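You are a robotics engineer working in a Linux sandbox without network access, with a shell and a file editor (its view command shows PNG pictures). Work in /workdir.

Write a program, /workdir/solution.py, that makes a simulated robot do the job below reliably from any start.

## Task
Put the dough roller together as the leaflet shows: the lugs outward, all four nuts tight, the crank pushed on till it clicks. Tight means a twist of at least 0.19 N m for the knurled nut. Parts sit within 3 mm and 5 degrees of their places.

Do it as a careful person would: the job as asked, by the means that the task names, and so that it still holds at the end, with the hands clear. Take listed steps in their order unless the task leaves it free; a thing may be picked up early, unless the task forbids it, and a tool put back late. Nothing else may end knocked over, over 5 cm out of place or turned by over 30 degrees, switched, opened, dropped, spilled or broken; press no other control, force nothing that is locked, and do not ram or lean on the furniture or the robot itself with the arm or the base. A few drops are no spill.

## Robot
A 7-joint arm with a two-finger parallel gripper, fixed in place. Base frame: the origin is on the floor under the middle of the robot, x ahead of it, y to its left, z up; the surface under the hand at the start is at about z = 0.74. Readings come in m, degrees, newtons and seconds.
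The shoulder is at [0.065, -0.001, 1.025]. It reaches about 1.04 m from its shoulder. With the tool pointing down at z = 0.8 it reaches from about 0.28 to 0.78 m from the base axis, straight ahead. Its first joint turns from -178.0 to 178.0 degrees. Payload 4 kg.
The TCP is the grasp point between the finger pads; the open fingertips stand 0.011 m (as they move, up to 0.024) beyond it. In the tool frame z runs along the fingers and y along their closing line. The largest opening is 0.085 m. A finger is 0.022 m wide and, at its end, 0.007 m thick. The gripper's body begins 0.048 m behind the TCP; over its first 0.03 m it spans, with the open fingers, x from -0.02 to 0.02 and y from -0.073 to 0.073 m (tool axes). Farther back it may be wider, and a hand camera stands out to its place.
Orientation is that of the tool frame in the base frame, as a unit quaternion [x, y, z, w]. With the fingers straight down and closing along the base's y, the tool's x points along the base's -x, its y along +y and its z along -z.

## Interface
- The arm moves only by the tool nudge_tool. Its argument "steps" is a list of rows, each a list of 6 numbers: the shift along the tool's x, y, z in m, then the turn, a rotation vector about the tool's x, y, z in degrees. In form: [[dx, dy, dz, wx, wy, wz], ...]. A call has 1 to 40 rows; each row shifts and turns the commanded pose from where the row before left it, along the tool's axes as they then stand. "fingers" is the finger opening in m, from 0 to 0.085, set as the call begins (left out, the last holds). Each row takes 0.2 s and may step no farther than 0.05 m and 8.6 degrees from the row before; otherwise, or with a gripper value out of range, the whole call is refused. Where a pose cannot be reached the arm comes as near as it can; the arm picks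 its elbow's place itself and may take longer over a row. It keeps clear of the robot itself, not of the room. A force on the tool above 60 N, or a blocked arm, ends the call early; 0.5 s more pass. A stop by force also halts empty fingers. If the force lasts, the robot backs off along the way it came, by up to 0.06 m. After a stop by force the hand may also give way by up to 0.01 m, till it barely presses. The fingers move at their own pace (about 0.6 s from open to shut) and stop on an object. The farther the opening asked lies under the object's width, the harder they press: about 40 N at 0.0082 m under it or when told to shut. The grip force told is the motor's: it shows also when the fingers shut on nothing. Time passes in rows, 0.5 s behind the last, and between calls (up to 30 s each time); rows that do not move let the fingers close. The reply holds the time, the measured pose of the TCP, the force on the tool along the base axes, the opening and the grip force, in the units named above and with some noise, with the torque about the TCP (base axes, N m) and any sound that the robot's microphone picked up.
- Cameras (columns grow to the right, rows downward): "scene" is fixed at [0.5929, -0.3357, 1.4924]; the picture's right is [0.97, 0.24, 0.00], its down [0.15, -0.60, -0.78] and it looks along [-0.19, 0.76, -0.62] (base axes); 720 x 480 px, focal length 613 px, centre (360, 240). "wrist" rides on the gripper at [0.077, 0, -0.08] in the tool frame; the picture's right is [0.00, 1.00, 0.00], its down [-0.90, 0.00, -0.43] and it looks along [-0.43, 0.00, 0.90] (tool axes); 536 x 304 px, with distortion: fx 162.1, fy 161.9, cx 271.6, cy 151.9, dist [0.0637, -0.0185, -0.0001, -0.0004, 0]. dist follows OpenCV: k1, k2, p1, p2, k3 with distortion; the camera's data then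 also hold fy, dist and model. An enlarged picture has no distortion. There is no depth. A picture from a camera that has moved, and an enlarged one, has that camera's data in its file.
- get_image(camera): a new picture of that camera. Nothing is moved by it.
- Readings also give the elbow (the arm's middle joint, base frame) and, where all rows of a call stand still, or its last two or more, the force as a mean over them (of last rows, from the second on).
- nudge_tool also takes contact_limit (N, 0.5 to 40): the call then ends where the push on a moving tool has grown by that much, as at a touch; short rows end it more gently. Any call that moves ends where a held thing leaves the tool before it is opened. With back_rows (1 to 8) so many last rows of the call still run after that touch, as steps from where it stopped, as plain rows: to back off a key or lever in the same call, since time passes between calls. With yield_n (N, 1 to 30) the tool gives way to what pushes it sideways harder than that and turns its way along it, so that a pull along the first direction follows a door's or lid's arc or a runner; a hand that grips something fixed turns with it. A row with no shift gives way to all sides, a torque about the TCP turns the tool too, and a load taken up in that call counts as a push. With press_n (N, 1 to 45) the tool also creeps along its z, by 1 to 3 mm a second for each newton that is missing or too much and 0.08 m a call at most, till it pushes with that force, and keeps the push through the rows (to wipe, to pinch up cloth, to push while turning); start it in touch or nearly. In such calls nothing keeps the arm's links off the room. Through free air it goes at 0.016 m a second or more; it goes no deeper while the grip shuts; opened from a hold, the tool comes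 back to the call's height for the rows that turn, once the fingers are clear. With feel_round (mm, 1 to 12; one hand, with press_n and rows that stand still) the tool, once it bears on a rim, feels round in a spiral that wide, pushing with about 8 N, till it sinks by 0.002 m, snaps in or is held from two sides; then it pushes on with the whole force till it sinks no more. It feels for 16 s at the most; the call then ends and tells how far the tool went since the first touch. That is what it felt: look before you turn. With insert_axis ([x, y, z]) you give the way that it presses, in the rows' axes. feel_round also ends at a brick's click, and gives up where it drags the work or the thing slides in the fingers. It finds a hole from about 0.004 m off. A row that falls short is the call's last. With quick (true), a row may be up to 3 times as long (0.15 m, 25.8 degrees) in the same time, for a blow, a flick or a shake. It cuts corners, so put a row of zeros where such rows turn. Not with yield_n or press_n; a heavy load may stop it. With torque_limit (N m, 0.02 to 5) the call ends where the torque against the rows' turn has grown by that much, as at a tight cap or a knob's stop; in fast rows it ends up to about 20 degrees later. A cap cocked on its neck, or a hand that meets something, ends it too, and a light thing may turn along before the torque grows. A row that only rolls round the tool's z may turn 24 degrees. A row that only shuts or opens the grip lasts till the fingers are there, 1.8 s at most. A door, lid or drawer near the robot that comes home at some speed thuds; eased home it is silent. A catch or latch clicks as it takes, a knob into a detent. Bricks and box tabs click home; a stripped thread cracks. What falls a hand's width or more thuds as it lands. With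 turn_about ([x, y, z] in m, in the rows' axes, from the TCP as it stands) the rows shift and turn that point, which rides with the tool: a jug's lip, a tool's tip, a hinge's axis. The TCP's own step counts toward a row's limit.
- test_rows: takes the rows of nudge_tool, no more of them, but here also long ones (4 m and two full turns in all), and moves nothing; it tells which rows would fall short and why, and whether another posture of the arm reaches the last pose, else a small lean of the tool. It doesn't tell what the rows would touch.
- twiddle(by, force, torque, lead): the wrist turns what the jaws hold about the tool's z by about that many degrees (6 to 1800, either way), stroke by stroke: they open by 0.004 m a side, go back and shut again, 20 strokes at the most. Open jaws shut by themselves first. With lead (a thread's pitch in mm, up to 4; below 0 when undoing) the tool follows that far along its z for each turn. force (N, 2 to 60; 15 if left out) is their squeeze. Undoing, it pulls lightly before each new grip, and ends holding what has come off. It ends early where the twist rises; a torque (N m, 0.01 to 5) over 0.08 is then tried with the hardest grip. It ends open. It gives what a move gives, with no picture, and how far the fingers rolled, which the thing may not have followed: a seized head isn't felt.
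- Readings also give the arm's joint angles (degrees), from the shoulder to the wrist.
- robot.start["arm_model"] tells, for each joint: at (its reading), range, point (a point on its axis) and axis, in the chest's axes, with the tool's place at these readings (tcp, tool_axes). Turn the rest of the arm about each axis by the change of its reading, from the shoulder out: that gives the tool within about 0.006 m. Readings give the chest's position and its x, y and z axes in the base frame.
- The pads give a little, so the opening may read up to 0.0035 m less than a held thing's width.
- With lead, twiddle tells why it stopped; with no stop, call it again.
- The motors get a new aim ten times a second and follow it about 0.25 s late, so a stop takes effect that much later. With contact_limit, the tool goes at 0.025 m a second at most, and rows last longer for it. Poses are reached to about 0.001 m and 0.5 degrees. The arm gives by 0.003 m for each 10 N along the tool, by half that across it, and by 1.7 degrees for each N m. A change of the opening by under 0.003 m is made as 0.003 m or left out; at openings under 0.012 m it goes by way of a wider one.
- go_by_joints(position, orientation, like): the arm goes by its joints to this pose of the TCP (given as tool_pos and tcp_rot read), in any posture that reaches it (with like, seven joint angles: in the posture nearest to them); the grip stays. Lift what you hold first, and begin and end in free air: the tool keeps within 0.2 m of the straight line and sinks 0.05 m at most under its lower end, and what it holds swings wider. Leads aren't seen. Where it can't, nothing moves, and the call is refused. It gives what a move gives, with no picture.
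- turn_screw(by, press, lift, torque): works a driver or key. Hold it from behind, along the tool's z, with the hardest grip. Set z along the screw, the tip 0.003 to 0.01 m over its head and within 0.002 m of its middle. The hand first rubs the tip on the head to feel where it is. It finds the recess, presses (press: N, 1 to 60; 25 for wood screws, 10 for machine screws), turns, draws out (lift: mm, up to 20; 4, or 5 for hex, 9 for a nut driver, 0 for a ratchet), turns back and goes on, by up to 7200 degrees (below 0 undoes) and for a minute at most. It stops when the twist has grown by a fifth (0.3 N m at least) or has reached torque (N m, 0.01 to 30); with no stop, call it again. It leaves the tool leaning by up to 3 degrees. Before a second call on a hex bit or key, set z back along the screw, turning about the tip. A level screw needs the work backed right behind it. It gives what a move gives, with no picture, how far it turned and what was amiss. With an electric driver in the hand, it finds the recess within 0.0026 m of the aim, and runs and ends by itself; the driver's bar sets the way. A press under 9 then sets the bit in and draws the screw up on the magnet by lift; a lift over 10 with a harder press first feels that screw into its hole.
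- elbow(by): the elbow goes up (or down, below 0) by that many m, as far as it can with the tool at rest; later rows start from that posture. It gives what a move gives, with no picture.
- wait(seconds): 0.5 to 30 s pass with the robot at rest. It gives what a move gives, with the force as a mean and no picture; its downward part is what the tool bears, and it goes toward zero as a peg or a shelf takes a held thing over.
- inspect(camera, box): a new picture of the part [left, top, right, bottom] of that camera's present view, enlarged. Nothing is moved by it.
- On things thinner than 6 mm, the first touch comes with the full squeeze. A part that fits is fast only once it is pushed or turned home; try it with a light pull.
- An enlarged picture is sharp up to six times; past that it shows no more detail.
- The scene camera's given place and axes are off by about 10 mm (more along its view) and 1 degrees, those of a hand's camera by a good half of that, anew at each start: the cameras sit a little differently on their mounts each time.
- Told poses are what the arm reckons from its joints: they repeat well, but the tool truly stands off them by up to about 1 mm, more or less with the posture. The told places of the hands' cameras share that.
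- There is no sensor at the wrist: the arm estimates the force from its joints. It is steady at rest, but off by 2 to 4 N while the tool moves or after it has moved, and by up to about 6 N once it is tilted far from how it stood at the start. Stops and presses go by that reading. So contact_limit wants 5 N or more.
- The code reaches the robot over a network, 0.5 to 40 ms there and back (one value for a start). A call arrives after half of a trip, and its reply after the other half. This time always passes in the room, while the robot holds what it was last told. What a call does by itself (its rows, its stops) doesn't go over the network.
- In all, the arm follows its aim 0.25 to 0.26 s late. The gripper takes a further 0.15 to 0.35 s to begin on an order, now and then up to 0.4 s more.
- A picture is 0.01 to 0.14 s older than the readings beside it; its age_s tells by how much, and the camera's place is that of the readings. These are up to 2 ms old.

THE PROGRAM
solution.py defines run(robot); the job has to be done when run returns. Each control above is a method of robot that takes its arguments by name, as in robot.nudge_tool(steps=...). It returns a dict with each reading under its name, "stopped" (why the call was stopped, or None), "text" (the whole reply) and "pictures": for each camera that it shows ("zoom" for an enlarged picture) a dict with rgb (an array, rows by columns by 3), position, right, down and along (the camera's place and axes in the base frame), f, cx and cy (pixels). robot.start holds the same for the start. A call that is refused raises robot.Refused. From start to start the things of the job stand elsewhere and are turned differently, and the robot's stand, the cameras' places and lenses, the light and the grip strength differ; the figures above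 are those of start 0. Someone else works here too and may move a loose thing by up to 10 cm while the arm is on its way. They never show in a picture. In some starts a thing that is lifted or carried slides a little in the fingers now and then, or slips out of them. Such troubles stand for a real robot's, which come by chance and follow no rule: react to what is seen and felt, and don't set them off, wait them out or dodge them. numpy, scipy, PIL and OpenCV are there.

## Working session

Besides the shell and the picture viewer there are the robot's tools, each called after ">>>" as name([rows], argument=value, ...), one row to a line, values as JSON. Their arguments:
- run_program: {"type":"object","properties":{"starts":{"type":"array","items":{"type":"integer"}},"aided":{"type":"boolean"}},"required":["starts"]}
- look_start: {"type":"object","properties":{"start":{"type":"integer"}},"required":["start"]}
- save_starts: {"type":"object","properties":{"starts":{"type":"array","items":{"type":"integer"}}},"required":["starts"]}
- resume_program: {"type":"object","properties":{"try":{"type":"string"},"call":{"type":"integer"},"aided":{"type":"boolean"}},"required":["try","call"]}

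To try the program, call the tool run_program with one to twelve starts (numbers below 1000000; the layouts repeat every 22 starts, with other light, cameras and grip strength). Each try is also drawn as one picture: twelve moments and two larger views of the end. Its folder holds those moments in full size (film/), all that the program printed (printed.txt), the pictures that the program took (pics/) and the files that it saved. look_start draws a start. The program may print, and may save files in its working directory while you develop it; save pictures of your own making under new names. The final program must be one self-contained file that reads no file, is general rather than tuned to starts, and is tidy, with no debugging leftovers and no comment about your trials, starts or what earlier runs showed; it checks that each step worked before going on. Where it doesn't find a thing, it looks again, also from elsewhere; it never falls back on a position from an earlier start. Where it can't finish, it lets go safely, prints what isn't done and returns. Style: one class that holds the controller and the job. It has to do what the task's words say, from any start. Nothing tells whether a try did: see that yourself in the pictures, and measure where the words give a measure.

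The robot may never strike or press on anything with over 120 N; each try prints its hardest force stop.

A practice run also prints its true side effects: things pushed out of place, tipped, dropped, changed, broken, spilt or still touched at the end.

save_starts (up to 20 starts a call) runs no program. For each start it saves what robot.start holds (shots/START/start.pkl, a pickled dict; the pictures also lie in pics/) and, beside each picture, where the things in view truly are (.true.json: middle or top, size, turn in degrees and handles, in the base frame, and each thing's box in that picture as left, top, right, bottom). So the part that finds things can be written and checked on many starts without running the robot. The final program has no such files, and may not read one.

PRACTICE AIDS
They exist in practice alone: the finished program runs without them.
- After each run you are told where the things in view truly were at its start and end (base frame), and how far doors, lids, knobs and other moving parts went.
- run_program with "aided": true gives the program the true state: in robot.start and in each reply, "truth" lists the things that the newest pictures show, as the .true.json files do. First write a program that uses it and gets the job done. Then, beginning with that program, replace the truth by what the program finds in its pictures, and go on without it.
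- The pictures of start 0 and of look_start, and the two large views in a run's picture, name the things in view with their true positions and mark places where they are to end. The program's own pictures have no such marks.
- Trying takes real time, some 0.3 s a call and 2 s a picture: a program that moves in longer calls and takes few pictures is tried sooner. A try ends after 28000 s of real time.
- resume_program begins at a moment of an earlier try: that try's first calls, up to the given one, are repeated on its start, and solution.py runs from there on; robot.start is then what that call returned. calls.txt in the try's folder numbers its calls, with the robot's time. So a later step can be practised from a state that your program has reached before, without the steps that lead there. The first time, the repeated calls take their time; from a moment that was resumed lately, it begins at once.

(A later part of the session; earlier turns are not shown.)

```bash
cd /workdir && cat src/a_head.py src/b_geom.py src/c_models.py
```

```text
"""Puts the dough roller together as its leaflet shows.

Every thing is modelled as a few convex solids. The models serve three ends: their edges are fitted
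to the pictures of the hand camera, they hide one another in those pictures, and they keep the hand
clear of the room. Lengths are in metres unless marked mm; poses are 4 x 4 matrices.
"""
from functools import lru_cache
from itertools import product
from types import SimpleNamespace as Record

import cv2
import numpy as np
from scipy.spatial import ConvexHull
from scipy.spatial.transform import Rotation

MM = 0.001
UP = np.array([0.0, 0.0, 1.0])
COLOURS = ("green", "red", "brass", "pale", "black", "wood")


# ---------------------------------------------------------------- poses

def shift(x=0.0, y=0.0, z=0.0):
    pose = np.eye(4)
    pose[:3, 3] = x, y, z
    return pose


def turn(axis, degrees):
    i, j = {"x": (1, 2), "y": (2, 0), "z": (0, 1)}[axis]
    c, s = np.cos(np.radians(degrees)), np.sin(np.radians(degrees))
    pose = np.eye(4)
    pose[i, i], pose[i, j], pose[j, i], pose[j, j] = c, -s, s, c
    return pose


def twist(vector):
    """The pose of a shift and a rotation vector (radians)."""
    pose = shift(*vector[:3])
    pose[:3, :3] = cv2.Rodrigues(np.array(vector[3:], float))[0]
    return pose


def inverse(pose):
    back = np.eye(4)
    back[:3, :3] = pose[:3, :3].T
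    back[:3, 3] = -pose[:3, :3].T @ pose[:3, 3]
    return back


def carry(pose, points):
    return np.asarray(points, float) @ pose[:3, :3].T + pose[:3, 3]


def rotation_vector(matrix):
    return Rotation.from_matrix(matrix[:3, :3]).as_rotvec()


def gap(a, b):
    """How far two poses lie apart: (metres, degrees)."""
    return (np.linalg.norm(a[:3, 3] - b[:3, 3]),
            np.degrees(np.linalg.norm(rotation_vector(a[:3, :3].T @ b[:3, :3]))))


def wrap(degrees):
    return (degrees + 180.0) % 360.0 - 180.0


def heading(vector):
    return np.degrees(np.arctan2(vector[1], vector[0]))


def angle_between(a, b):
    return np.degrees(np.arccos(np.clip(np.dot(a, b), -1, 1)))


def unit(vector):
    return np.asarray(vector, float) / np.linalg.norm(vector)


def blend(a, b, share):
    """The pose that lies this share of the way from a to b."""
    pose = twist(np.r_[0, 0, 0, rotation_vector(b[:3, :3] @ a[:3, :3].T) * share]) @ a
    pose[:3, 3] = a[:3, 3] + (b[:3, 3] - a[:3, 3]) * share
    return pose


def between(a, b, step, degrees=6.0):
    """Poses in even steps from a (left out) to b."""
    distance, angle = gap(a, b)
    count = int(max(1, np.ceil(distance / step), np.ceil(angle / degrees)))
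    return [blend(a, b, k / count) for k in range(1, count + 1)]


# ---------------------------------------------------------------- solids (given in mm)

def box(xs, ys, zs, bevel=0.0):
    corners = np.array(list(product(sorted(xs), sorted(ys), sorted(zs))), float)
    if not bevel:
        return corners
    inward = np.sign(corners.mean(0) - corners) * bevel
    return np.vstack([corners + inward * (1 - np.eye(3)[axis]) for axis in range(3)])


def lathe(profile, axis, at=(0.0, 0.0), sides=32):
    """A turned solid; profile holds (place along the axis, radius)."""
    angle = (np.arange(sides) + 0.5) * 2 * np.pi / sides
    grow = 3 / (2 + np.cos(np.pi / sides))
    points = np.vstack([np.c_[np.full(sides, float(along)), at[0] + grow * radius * np.cos(angle),
                              at[1] + grow * radius * np.sin(angle)] for along, radius in profile])
    return points if axis == "x" else points[:, [1, 2, 0]]


def slab(outline, xs):
    """An outline in y and z, drawn out along x."""
    return np.array([(x, y, z) for x in xs for y, z in outline], float)


def rim(x, y, z, radius, up):
    """The edge of a round hole in a level face."""
    angle = np.linspace(0, 2 * np.pi, 17)
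    points = np.c_[x + radius * np.cos(angle), y + radius * np.sin(angle), np.full(17, z)]
    points[:, :2] += (points[:, :2] - (x, y)) * 0.02
    return [(a, b, (0, 0, up)) for a, b in zip(points, points[1:])]


def facets(points):
    """The planes of a convex solid, and its edges with the normals of their two faces."""
    hull = ConvexHull(points)
    planes = hull.equations
    edges = []
    for i, (corners, others) in enumerate(zip(hull.simplices, hull.neighbors)):
        for k, j in enumerate(others):
            if i < j and planes[i, :3] @ planes[j, :3] < 0.99999:
                a, b = points[np.delete(corners, k)]
                edges.append((a, b, planes[i, :3], planes[j, :3]))
    return planes[np.unique(planes.round(6), axis=0, return_index=True)[1]], edges


def make_shape(solids, colours=("black",), lines=(), hollow=None, spacing=1.5, inset=1.2):
    """A shape from convex solids; the last colour named goes for the remaining ones.

    lines are further edges on its faces; hollow tells which points are cut away; inset is how far
    inside its outline it shows its own colour.
    """
    planes, rows = [], []
    found = [facets(np.asarray(points, float) * MM) for points in solids]
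    drawn = [(np.array(a) * MM, np.array(b) * MM, np.array(n, float), np.array(n, float))
             for a, b, n in lines]
    for owner, (faces, edges) in enumerate(found + [(None, drawn)]):
        if faces is not None:
            planes.append(faces)
        for a, b, first, second in edges:
            length = np.linalg.norm(b - a)
            count = max(1, round(length / (spacing * MM)))
            kind = 2 if faces is None else int(first @ second < 0.68)
            rest = np.r_[(b - a) / length, first, second, kind, owner, length / count]
            rows += [np.r_[a + (b - a) * (k + 0.5) / count, rest] for k in range(count)]
    rows = np.array(rows)
    shape = Record(planes=np.vstack(planes), corners=[np.asarray(p, float) * MM for p in solids],
                   first=np.cumsum([0] + [len(p) for p in planes[:-1]]), inset=inset * MM)
    buried = distances(shape, rows[:, :3]) < 0.02 * MM
    buried &= rows[:, 13:14] != np.arange(len(solids))
    keep = ~buried.any(1)
    if hollow:
        keep &= ~hollow(rows[:, :3] / MM)
    rows = rows[keep | (rows[:, 12] == 2)]
    shape.points, shape.tangents = rows[:, :3], rows[:, 3:6]
    shape.left, shape.right = rows[:, 6:9], rows[:, 9:12]
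    shape.sharp, shape.lengths = rows[:, 12] > 0, rows[:, 14]
    shape.tints = [colours[min(k, len(colours) - 1)] for k in range(len(solids) + 1)]
    shape.colours = np.array([COLOURS.index(name) for name in shape.tints])[rows[:, 13].astype(int)]
    shape.vertices = corners = np.vstack(shape.corners)
    shape.low, shape.high = corners.min(0), corners.max(0)
    shape.middle = (shape.low + shape.high) / 2
    shape.radius = np.linalg.norm(corners - shape.middle, axis=1).max()
    probes = np.vstack([corners, shape.points])
    shape.probes = probes[np.unique((probes / (3 * MM)).round(), axis=0, return_index=True)[1]]
    return shape


def distances(shape, points):
    """For each point and solid, how far the point lies outside of the solid's planes."""
    return np.maximum.reduceat(points @ shape.planes[:, :3].T + shape.planes[:, 3], shape.first, 1)


def hidden(shape, points, eye):
    """Which points the shape hides from the eye (all in the shape's frame)."""
    start = points @ shape.planes[:, :3].T + shape.planes[:, 3] + 0.05 * MM
    slope = shape.planes[:, :3] @ eye + shape.planes[:, 3] + 0.05 * MM - start
    slope[slope == 0] = 1e-12
    cross = -start / slope
    enter = np.maximum.reduceat(np.where(slope < 0, cross, 0.0), shape.first, 1)
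    leave = np.minimum.reduceat(np.where(slope > 0, cross, 1.0), shape.first, 1)
    return (np.maximum(enter, 0) < np.minimum(leave, 1)).any(1)


def lowest(shape, pose):
    return (shape.vertices @ pose[2, :3]).min() + pose[2, 3]


def clearance(shape, pose, others, enough=0.02):
    """The least distance between a shape and other (shape, pose) pairs, up to enough."""
    least = enough
    for other, place in others:
        relative = inverse(place) @ pose
        if np.linalg.norm(carry(relative, shape.middle) - other.middle) > shape.radius + other.radius + least:
            continue
        for points, solid in ((carry(relative, shape.probes), other),
                              (carry(inverse(relative), other.probes), shape)):
            points = points[((points > solid.low - least) & (points < solid.high + least)).all(1)]
            if len(points):
                least = min(least, distances(solid, points).min())
        if least <= 0:
            break
    return least


# ---------------------------------------------------------------- the things (mm)
# The frame's x runs along the rollers toward the crank, its y from the low board to the high one.
# A block's x points to its lug. Rollers and the crank have their origin on the shaft's axis.

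CHEEK, STUD, POST_TOP, STUD_TOP = 97.0, 29.0, 156.0, 182.0
SHAFT_END, BORE = 148.0, 16.0
BLOCKS = {"bush": (20.0, 0.6, 12.8), "spacer": (46.0, 17.0, 29.0), "pressure block": (20.0, 7.0, 19.4)}
ROLLERS = {"driving roller": SHAFT_END, "idle roller": 110.0}
COLOUR_OF = {"bush": "brass", "spacer": "pale", "pressure block": "red", "bridge": "green", "nut": "black",
             "crank": "green", "driving roller": "pale", "idle roller": "pale"}
CRADLE_AXIS, CRADLE_LANE = 34.0, 45.0


def frame_shape():
    solids = [slab([(31.3, 105.2), (113.6, 125.7), (115.0, 119.9), (32.7, 99.4)], (-88.8, 88.8)),
              slab([(-68.0, 36.7), (-27.4, 65.2), (-24.0, 60.3), (-64.6, 31.8)], (-88.8, 88.8))]
    solids += [lathe([(POST_TOP - 0.1, 3), (STUD_TOP - 1.6, 3), (STUD_TOP - 0.1, 1.9)], "z", at, 12)
               for at in product((-CHEEK, CHEEK), (-STUD, STUD))]
    solids.append(box((-111.8, 111.8), (-59.8, 59.8), (0, 9.8), 1.0))
    for side in (-1, 1):
        xs = side * CHEEK + np.array([-7.95, 7.95])
        solids.append(box(xs, (-39.9, 39.9), (9.8, 70.1), 0.6))
        solids += [box(xs, (end * 12.45, end * 39.9), (70.1, POST_TOP - 0.1), 0.6) for end in (-1, 1)]
    return make_shape(solids, ["wood"] * 2 + ["pale"] * 4 + ["green"], spacing=2.5)


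def block_shape(kind):
    height, lug_low, lug_high = BLOCKS[kind]
    solids = [box((8.5, 13.25), (-18, 18), (0, height)), box((-13.25, -8.5), (-18, 18), (0, height)),
              box((-8.5, 8.5), (-12, 12), (0, height)),
              box((13.25, 31), (-7.45, 7.45), (lug_low, lug_high), 0.8)]
    grooves = {"bush": [(height, 1)], "spacer": [(height, 1), (0, -1)], "pressure block": [(0, -1)]}[kind]
    lines = [((-13.25, y, z), (13.25, y, z), (0, 0, up)) for z, up in grooves for y in (-6.33, 6.33)]
    for (z, up), x in product(grooves, (-13.25, 13.25)):
        arc = [(x, 6.33 * np.cos(a), z - up * 6.33 * np.sin(a)) for a in np.linspace(0, np.pi, 9)]
        lines += [(a, b, (np.sign(x), 0, 0)) for a, b in zip(arc, arc[1:])]

    def hollow(points):
        return np.any([np.hypot(points[:, 1], points[:, 2] - z) < 6.4 for z, _ in grooves], axis=0)

    return make_shape(solids, [COLOUR_OF[kind]], lines, hollow, 1.0)


def roller_solids(end, phase):
    tooth = slab([(-3.0, 20), (3.0, 20), (1.3, 25.3), (-1.3, 25.3)], (-82.5, -70.8))
    return [lathe([(-69.2, 22), (69.2, 22)], "x", sides=40), lathe([(69.2, 11), (82, 11)], "x", sides=24),
            lathe([(82, 6), (end - 1.5, 6), (end - 0.2, 4.8)], "x", sides=16),
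            lathe([(-110, 4.8), (-108.7, 6), (-82.5, 6)], "x", sides=16),
            lathe([(-82.5, 20.6), (-70.8, 20.6)], "x", sides=16)
            ] + [carry(turn("x", 22.5 * k + phase), tooth) for k in range(16)]


def cradle_shape():
    solids = [box((-104, 104), (-72, 72), (0, 6))]
    for side in (-1, 1):
        xs = side * 90, side * 104
        solids.append(box(xs, (-75, 75), (6, 28), 0.7))
        solids += [box(xs, (y + way * 7, y + way * 15), (28, 37), 0.7) for y in (-45, 45) for way in (-1, 1)]
    return make_shape(solids, ["wood"], spacing=2.5)


def bridge_shape():
    bends = np.radians(np.arange(0, 91, 22.5))
    outline = [(sx * (5.9 + 5.1 * np.cos(a)), sy * (36.9 + 5.1 * np.sin(a)))
               for sx in (-1, 1) for sy in (-1, 1) for a in bends]
    holes = [line for y in (-STUD, STUD) for z, up in ((0, -1), (12, 1)) for line in rim(0, y, z, 3.4, up)]
    return make_shape([[(x, y, z) for x, y in outline for z in (0, 12)]], ["green"], holes, spacing=1.0)


def nut_shape():
    return make_shape([lathe([(4.8, 13.1), (16, 13.1)], "z"), lathe([(0, 7), (4.8, 7)], "z", sides=24)],
                      ["black"], rim(0, 0, 16, 3.3, 1) + rim(0, 0, 0, 3.3, -1), spacing=1.0)


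def crank_shape():
    return make_shape([lathe([(0, 12.05), (25.8, 12.05)], "x"), box((17.6, 25.7), (0, 71.8), (-6.2, 6.2), 1.0),
                       lathe([(25.7, 7.9), (31.5, 12.05), (81, 12.05), (86.8, 7.9)], "x", (65.8, 0))],
                      ["green", "green", "wood"], spacing=1.2)


def leaflet_shape():
    sheet = carry(turn("x", 60), box((-210, 210), (0, 297), (0, 3)))
    return make_shape([sheet], ["pale"], spacing=5.0)


@lru_cache(None)
def shape_of(kind):
    if kind in BLOCKS:
        return block_shape(kind)
    if kind in ROLLERS:
        return make_shape(roller_solids(ROLLERS[kind], 11.25 * (kind == "idle roller")),
                          ["pale"] * 4 + ["black"], spacing=2.0, inset=6.0)
    return {"frame": frame_shape, "cradle": cradle_shape, "bridge": bridge_shape, "nut": nut_shape,
            "crank": crank_shape, "leaflet": leaflet_shape}[kind]()


def finger_rise(opening):
    """How far the fingers move forward as they close to this opening (mm)."""
    return np.sqrt(57.5 ** 2 - (37 - (85 - opening) / 2) ** 2) - 44.0


@lru_cache(None)
def hand_shape(opening, whole=True):
    """The fingers at this opening (mm) in the tool's frame; whole adds body, cameras and wrist."""
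    half, rise = opening / 2, finger_rise(opening)
    swing = np.radians(40.1) - np.arcsin((half - 5.5) / 57.5)
    knee = np.array([30.6, -83.5]) + 31.8 * np.array([np.cos(swing - 0.13), np.sin(swing - 0.13)])
    heel, joint = np.array([half + 25.7, rise - 40]), np.array([half + 7.7, rise - 33.5])

    def link(a, b, radius, width):
        ring = radius * np.array([(np.cos(t), np.sin(t)) for t in np.arange(8) * np.pi / 4])
        return slab(np.vstack([a + ring, b + ring]), (-width, width))

    finger = [box((-11, 11), (half, half + 7.5), (rise - 26.5, rise + 11)),
              slab([(half + 7.5, rise), (half + 12.5, rise - 3), (half + 2, rise - 27), (half + 4, rise - 39),
                    heel + (-2, -6), heel + (6, -1), heel + (4, 5)], (-8, 8)),
              link(joint, np.array([13.2, -77.5]), 6, 19.5), link(heel, knee, 6.5, 13.5),
              link(knee, np.array([30.6, -83.5]), 6.5, 8)]
    solids = finger + [points * (1, -1, 1) for points in finger]
    solids.append(np.vstack([box((-18, 18), (-19, 19), (-63, -64)), lathe([(-85, 37.5), (-105, 38)], "z", sides=12)]))
    if whole:
        solids += [lathe([(-105, 38), (-150, 39)], "z", sides=12), lathe([(-150, 42), (-260, 46)], "z", sides=12),
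                   box((-58, -36), (-20, 20), (-133, -88)), box((36, 74), (-47, 47), (-166, -132)),
                   box((36, 70), (-8, 8), (-115, -95)),
                   carry(shift(77, 0, -80) @ turn("y", -25.4), box((-16, 16), (-16, 16), (-28, 2)))]
    return make_shape(solids, spacing=3.0)
```

```bash
cd /workdir && cat src/d_vision.py
```

```text
# ---------------------------------------------------------------- pictures

def make_view(picture):
    """A picture without distortion, with its camera's told pose."""
    rgb = np.asarray(picture["rgb"], np.uint8)
    f, cx, cy = picture["f"], picture["cx"] - 0.5, picture["cy"] - 0.5
    if picture.get("dist") is not None:
        lens = np.array([[f, 0, cx], [0, picture.get("fy", f), cy], [0, 0, 1]])
        ideal = np.array([[f, 0, cx], [0, f, cy], [0, 0, 1]])
        rgb = cv2.undistort(rgb, lens, np.array(picture["dist"], float), None, ideal)
    told = shift(*picture["position"])
    u, _, v = np.linalg.svd(np.column_stack([picture["right"], picture["down"], picture["along"]]))
    told[:3, :3] = u @ v
    lab = cv2.cvtColor(rgb.astype(np.float32) / 255, cv2.COLOR_RGB2Lab)
    return Record(rgb=rgb, lab=cv2.GaussianBlur(lab, (0, 0), 0.7) * np.float32([1, 1.5, 1.5]), f=f,
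                  centre=np.array([cx, cy]), size=np.array(rgb.shape[1::-1]), told=told, pose=told,
                  blockers=[], hand=None, table=None, colours=None)


def ramp(values, low, high):
    return np.clip((values - low) / (high - low), 0, 1)


def paint(view, table=None):
    """Gives each pixel its share of each of COLOURS, judged against the table's colour."""
    logs = np.log(cv2.GaussianBlur(view.rgb.astype(np.float32), (0, 0), 0.8) + 8)
    tone = np.dstack([logs[..., 0] - logs[..., 1], logs[..., 2] - logs[..., 1], logs[..., 1]])
    expected, slack = ((0.09, -0.23), 0.13) if table is None else (table[:2], 0.05)
    tan = (np.abs(tone[..., :2] - expected) < slack).all(2)
    if tan.mean() > 0.08:
        table = np.median(tone[tan], axis=0)
    view.table = np.array([0.09, -0.23, 4.9]) if table is None else table
    warm, blue, light = np.moveaxis(tone - view.table.astype(np.float32), 2, 0)
    green = ramp(-warm, 0.17, 0.35)
    red = ramp(warm, 0.35, 0.6) * ramp(blue, -0.3, -0.1)
    plain = (1 - green) * (1 - red)
    brass = ramp(-blue - 0.8 * warm, 0.15, 0.35) * plain
    grey = ramp(blue, 0.05, 0.12) * plain
    wood = ramp(warm, 0.06, 0.13) * ramp(-blue, 0.03, 0.12) * plain * (1 - brass)
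    view.colours = np.dstack([green, red, brass, grey * ramp(light, -0.8, -0.5),
                              grey * ramp(-light, 0.3, 0.55), wood])
    view.bare = (np.abs(warm) < 0.07) & (np.abs(blue) < 0.08)
    return view


def project(view, points):
    """Pixels of points given in the camera's frame."""
    return view.centre + view.f * points[..., :2] / np.maximum(points[..., 2:], 0.005)


def cast(view, pixels, height):
    """Where the rays through these pixels meet the level plane at that height."""
    pixels = np.asarray(pixels, float)
    rays = np.concatenate([(pixels - view.centre) / view.f, np.ones(pixels.shape[:-1] + (1,))], -1)
    rays = rays @ view.pose[:3, :3].T
    return view.pose[:3, 3] + rays * (height - view.pose[2, 3]) / np.minimum(rays[..., 2:], -1e-3)


def visible_edges(shape, pose, view, most=400, border=3, blocked=True):
    """The shape's edge points that show in the view, with their pixels and edge normals."""
    relative = inverse(view.pose) @ pose
    eye = inverse(relative)[:3, 3]
    sight = eye - shape.points
    sight /= np.linalg.norm(sight, axis=1, keepdims=True)
    left, right = (shape.left * sight).sum(1), (shape.right * sight).sum(1)
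    outline = (left > 0) != (right > 0)
    seen = carry(relative, shape.points)
    pixels = project(view, seen)
    along = project(view, seen + shape.tangents @ relative[:3, :3].T * 1e-4) - pixels
    length = np.linalg.norm(along, axis=1) * 1e4
    keep = outline | (shape.sharp & (np.minimum(left, right) > 0.12))
    keep &= (seen[:, 2] > 0.02) & (pixels > border).all(1) & (pixels < view.size - 1 - border).all(1)
    keep &= length * seen[:, 2] > 0.25 * view.f
    index = np.flatnonzero(keep)
    if len(index):
        run = np.cumsum(length[index] * shape.lengths[index])
        index = index[np.unique((run / max(2.0, run[-1] / (1.5 * most))).astype(int), return_index=True)[1]]
        index = index[~hidden(shape, shape.points[index], eye)]
    for other, place in view.blockers if blocked else ():
        if len(index):
            back = inverse(place)
            index = index[~hidden(other, carry(back @ pose, shape.points[index]), carry(back, view.pose[:3, 3]))]
    normals = along[index, ::-1] * (1, -1) * 1e4 / length[index, None]
    outward = (shape.left[index] + shape.right[index]) @ relative[:3, :3].T
    normals[((project(view, seen[index] + outward * 1e-4) - pixels[index]) * normals).sum(1) < 0] *= -1
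    return Record(points=shape.points[index], pixels=pixels[index], normals=normals,
                  outline=outline[index], scale=view.f / seen[index, 2], index=index)


def sample(image, pixels):
    return cv2.remap(image, pixels.astype(np.float32), None, cv2.INTER_LINEAR, borderMode=cv2.BORDER_REPLICATE)


def edge_peaks(view, edges, reach, count=3):
    """The strongest colour steps along each edge normal: offsets in pixels, and strengths."""
    steps = np.arange(-reach - 2, reach + 3)
    line = edges.pixels[:, None] + steps[None, :, None] * edges.normals[:, None]
    side = (edges.normals[:, ::-1] * (1.2, -1.2))[:, None]
    colours = sum(sample(view.lab, line + k * side) for k in (-1, 0, 1)) / 3
    slope = np.linalg.norm(colours[:, 2:] - colours[:, :-2], axis=2)
    before, at, after = slope[:, :-2], slope[:, 1:-1], slope[:, 2:]
    peaks = np.where((at >= before) & (at > after), at, 0.0)
    offsets = steps[2:-2] + 0.5 * (before - after) / np.minimum(before - 2 * at + after, -1e-6)
    best = np.argsort(-peaks, axis=1)[:, :count]
    return np.take_along_axis(offsets, best, 1), np.take_along_axis(peaks, best, 1)


def fit_edges(shape, views, place, spread, reaches, start=None, most=400):
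    """Finds the numbers x for which the shape's edges meet those of the pictures.

    place(x, view) gives the poses of the shape and of the camera; spread is how far each number is
    expected to lie from zero; reaches are the search widths of the rounds. Also gives the share of
    the edge points that found an edge, and the count of edge points.
    """
    spread = np.asarray(spread, float)
    x = np.zeros(len(spread)) if start is None else np.array(start, float)

    def across(numbers, view, edges):
        pose, camera = place(numbers, view)
        pixels = project(view, carry(inverse(camera) @ pose, edges.points))
        return ((pixels - edges.pixels) * edges.normals).sum(1)

    share, total = 0.0, 0
    for reach in reaches:
        matches = []
        for view in views:
            pose, view.pose = place(x, view)
            edges = visible_edges(shape, pose, view, most)
            if len(edges.points) >= 6:
                pixels = int(np.clip(np.ceil(reach * np.median(edges.scale)), 2, 45))
                matches.append((view, edges, pixels, *edge_peaks(view, edges, pixels)))
        if not matches:
            return x, 0.0, 0
        slopes = [np.column_stack([across(x + step, view, edges) for step in np.diag(spread * 1e-3)]) * 1e3
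                  for view, edges, *_ in matches]
        move = np.zeros(len(x))
        for narrowing in (0.7, 0.5, 0.35, 0.25):
            normal, pull, met = np.eye(len(x)), -(x / spread + move), []
            for (view, edges, pixels, offsets, strengths), slope in zip(matches, slopes):
                misses = offsets - (slope @ move)[:, None]
                trust = strengths ** 2 / (strengths ** 2 + 36)
                weights = trust / (1 + (misses / max(0.7, pixels * narrowing)) ** 2) ** 2
                pick = np.arange(len(misses)), (weights * np.sqrt(strengths)).argmax(1)
                weight = weights[pick] * np.where(edges.outline, 1.0, 0.5)
                normal += slope.T @ (slope * weight[:, None])
                pull += slope.T @ (weight * misses[pick])
                near = np.abs(misses) < np.maximum(1.2, 0.35 * MM * edges.scale)[:, None]
                met.append((trust * near).max(1))
            move += np.linalg.solve(normal, pull)
        x = x + move * spread
        met = np.concatenate(met)
        share, total = met.mean(), len(met)
    for view in views:
        view.pose = place(x, view)[1]
    return x, share, total


def colour_match(shape, pose, view):
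    """How well the shape's outline has its own colour inside and another outside (0 to 1)."""
    edges = visible_edges(shape, pose, view, 200)
    if edges.outline.sum() < 6:
        return 0.0
    step = (np.maximum(1.5, shape.inset * edges.scale)[:, None] * edges.normals)[edges.outline]
    own = shape.colours[edges.index][edges.outline]
    inside, outside = (view.colours[(*np.clip(edges.pixels[edges.outline] + way * step, 0, view.size - 1)
                                     .round().astype(int).T[::-1], own)] for way in (-1, 1))
    return float(np.mean(inside * (1 - 0.7 * outside)))


def slide_templates(shape, view, poses, radius, grain):
    """Slides the shape, in each of these poses, over the picture; gives (score, pose) best first."""
    depth = carry(inverse(view.pose) @ poses[0], shape.middle)[2]
    if depth < 0.03:
        return []
    zoom = min(1.0, depth / view.f / grain)
    lab = cv2.resize(view.lab, None, fx=zoom, fy=zoom, interpolation=cv2.INTER_AREA)
    colours = [cv2.resize(layer, lab.shape[1::-1], interpolation=cv2.INTER_AREA) for layer in cv2.split(view.colours)]
    dx, dy = (cv2.Sobel(lab, cv2.CV_32F, *order, scale=0.25) for order in ((1, 0), (0, 1)))
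    maps = []
    for angle in np.arange(8) * np.pi / 8:
        along = np.linalg.norm(dx * np.cos(angle) + dy * np.sin(angle), axis=2)
        beside = np.linalg.norm(dy * np.cos(angle) - dx * np.sin(angle), axis=2)
        step = np.maximum(along - beside, 0)
        maps.append(cv2.GaussianBlur(step / (step + 8), (0, 0), 0.8))
    reach = int(np.ceil(radius * view.f * zoom / depth))
    maps = np.pad(np.array(maps + colours).astype(np.float32),
                  ((0, 0), (reach + 4,) * 2, (reach + 4,) * 2))
    windows = np.lib.stride_tricks.sliding_window_view(maps, (2 * reach + 1,) * 2, axis=(1, 2))

    def total(layers, pixels):
        columns, rows = (pixels + 4).round().astype(int).T
        return windows[layers, rows, columns].sum(0)

    found = []
    for pose in poses:
        edges = visible_edges(shape, pose, view, 90)
        rim_points = edges.outline
        if rim_points.sum() < 10:
            continue
        pixels = (edges.pixels + 0.5) * zoom - 0.5
        ways = np.round(np.arctan2(edges.normals[:, 1], edges.normals[:, 0]) * 8 / np.pi).astype(int) % 8
        own, step = 8 + shape.colours[edges.index][rim_points], 1.5 * edges.normals[rim_points]
        score = total(ways, pixels) / (len(ways) + 10) + 0.6 * (
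            total(own, pixels[rim_points] - step) - 0.7 * total(own, pixels[rim_points] + step)) / (len(own) + 10)
        row, column = np.unravel_index(score.argmax(), score.shape)
        middle = carry(pose, shape.middle)
        pixel = project(view, carry(inverse(view.pose), middle)) + (np.array([column, row]) - reach) / zoom
        found.append((score.max(), shift(*cast(view, pixel, middle[2]) - middle) @ pose))
    return sorted(found, key=lambda entry: -entry[0])


def fit_lying(shape, pose, views, reaches, lift=0.0005, tip=1e-5):
    """Fits a shape that lies on something level; gives its pose and a mark from 0 to 1."""
    middle = shift(*carry(pose, shape.middle))

    def place(x, view):
        return middle @ twist(x) @ inverse(middle) @ pose, view.pose

    x, share, count = fit_edges(shape, views, place, [0.005, 0.005, lift, tip, tip, 0.1], reaches)
    pose = place(x, views[0])[0]
    colour = np.mean([colour_match(shape, pose, view) for view in views])
    return pose, float(np.sqrt(share * colour) * count / (count + 10))


def locate(shape, view, poses, radius, grain=0.001, tries=3):
    """The best fit of a lying shape within radius of any of these poses: (pose, mark)."""
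    best, tried = (None, 0.0), []
    for _, pose in slide_templates(shape, view, poses, radius, grain):
        if all(gap(pose, other)[1] > 20 or gap(pose, other)[0] > 8 * grain for other in tried):
            tried.append(pose)
            fit = fit_lying(shape, pose, [view], np.array([3, 2, 1, 0.7]) * grain)
            best = max(best, fit, key=lambda entry: entry[1])
            if len(tried) == tries:
                break
    return best


def evidence(shape, pose, view, mark):
    """Weighs a fit's mark by the length of the edges that show, so that shapes can be compared."""
    edges = visible_edges(shape, pose, view, 10000)
    return (mark - 0.3) * np.maximum(shape.lengths[edges.index], 2 / edges.scale).sum()


def colour_at(view, points, colours, but=None):
    """The share of these colours at these points; None if the picture has no clear sight of them all."""
    seen = carry(inverse(view.pose), points)
    pixels = project(view, seen)
    if seen[:, 2].min() < 0.05 or (np.abs(pixels / view.size - 0.5) > 0.48).any():
        return None
    for other, place in view.blockers:
        back = inverse(place)
        if place is not but and hidden(other, carry(back, points), carry(back, view.pose[:3, 3])).any():
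            return None
    columns, rows = pixels.round().astype(int).T
    return sum(view.colours[rows, columns, COLOURS.index(colour)].mean() for colour in colours)


def is_missing(shape, pose, view):
    """Whether the picture has a clear sight of a part's place, and lacks the part's colour there."""
    corners = carry(pose, shape.corners[0])
    middle = corners.mean(0)
    share = colour_at(view, middle + (corners - middle) * 0.5, shape.tints[:1], pose)
    return share is not None and share < 0.12 and np.linalg.norm(middle - view.pose[:3, 3]) < 0.6


def roller_kind(pose, view):
    """Tells the rollers apart by the long shaft end; None if its place is out of sight."""
    points = np.array([(x, y, 0) for x in range(116, 146, 3) for y in (-2, 0, 2)]) * MM
    share = colour_at(view, carry(pose, points), ("pale", "black"))
    return None if share is None else "driving roller" if share > 0.4 else "idle roller"


def cover(view, shape, pose, tints=COLOURS):
    """The pixels that a shape's solids of these colours cover, and a rim round them."""
    mask = np.zeros(view.size[::-1], np.uint8)
    for corners, tint in zip(shape.corners, shape.tints):
        seen = carry(inverse(view.pose) @ pose, corners)
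        if tint in tints and (seen[:, 2] > 0.005).any():
            cv2.fillConvexPoly(mask, cv2.convexHull(np.clip(project(view, seen), -1e4, 1e4).round().astype(np.int32)), 1)
    return cv2.dilate(mask, np.ones((5, 5), np.uint8)) > 0


def blobs(view, colour, height, whole=True):
    """Unexplained patches of a colour on the table, as (middle at that height, area), the largest first.

    whole leaves out those that run into the hand or out of the picture.
    """
    mask = view.colours[..., COLOURS.index(colour)] > 0.5
    for shape, pose in view.blockers:
        mask &= ~cover(view, shape, pose, set(COLOURS) - {"green", "wood"} | {colour})
    mask = cv2.morphologyEx(mask.astype(np.uint8), cv2.MORPH_CLOSE, np.ones((3, 3), np.uint8))
    _, labels, stats, centres = cv2.connectedComponentsWithStats(mask)
    edge = np.pad(np.zeros(view.size[::-1] - 4, bool), 2, constant_values=True)
    if view.hand:
        edge |= cv2.dilate(cover(view, *view.hand).astype(np.uint8), np.ones((5, 5), np.uint8)) > 0
    cut = set(labels[edge]) if whole else ()
    found = []
    for label, ((left, top, wide, high, area), centre) in enumerate(zip(stats, centres)):
        if label and label not in cut and area >= 8:
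            middle = cast(view, centre, height)
            ray = np.linalg.norm(middle - view.pose[:3, 3])
            if ray < 2.5 and view.bare[max(0, top - 20):top + high + 20, max(0, left - 20):left + wide + 20].mean() > 0.1:
                found.append((middle, area * carry(inverse(view.pose), middle)[2] ** 3 / ray / view.f ** 2))
    return sorted(found, key=lambda entry: -entry[1])
```

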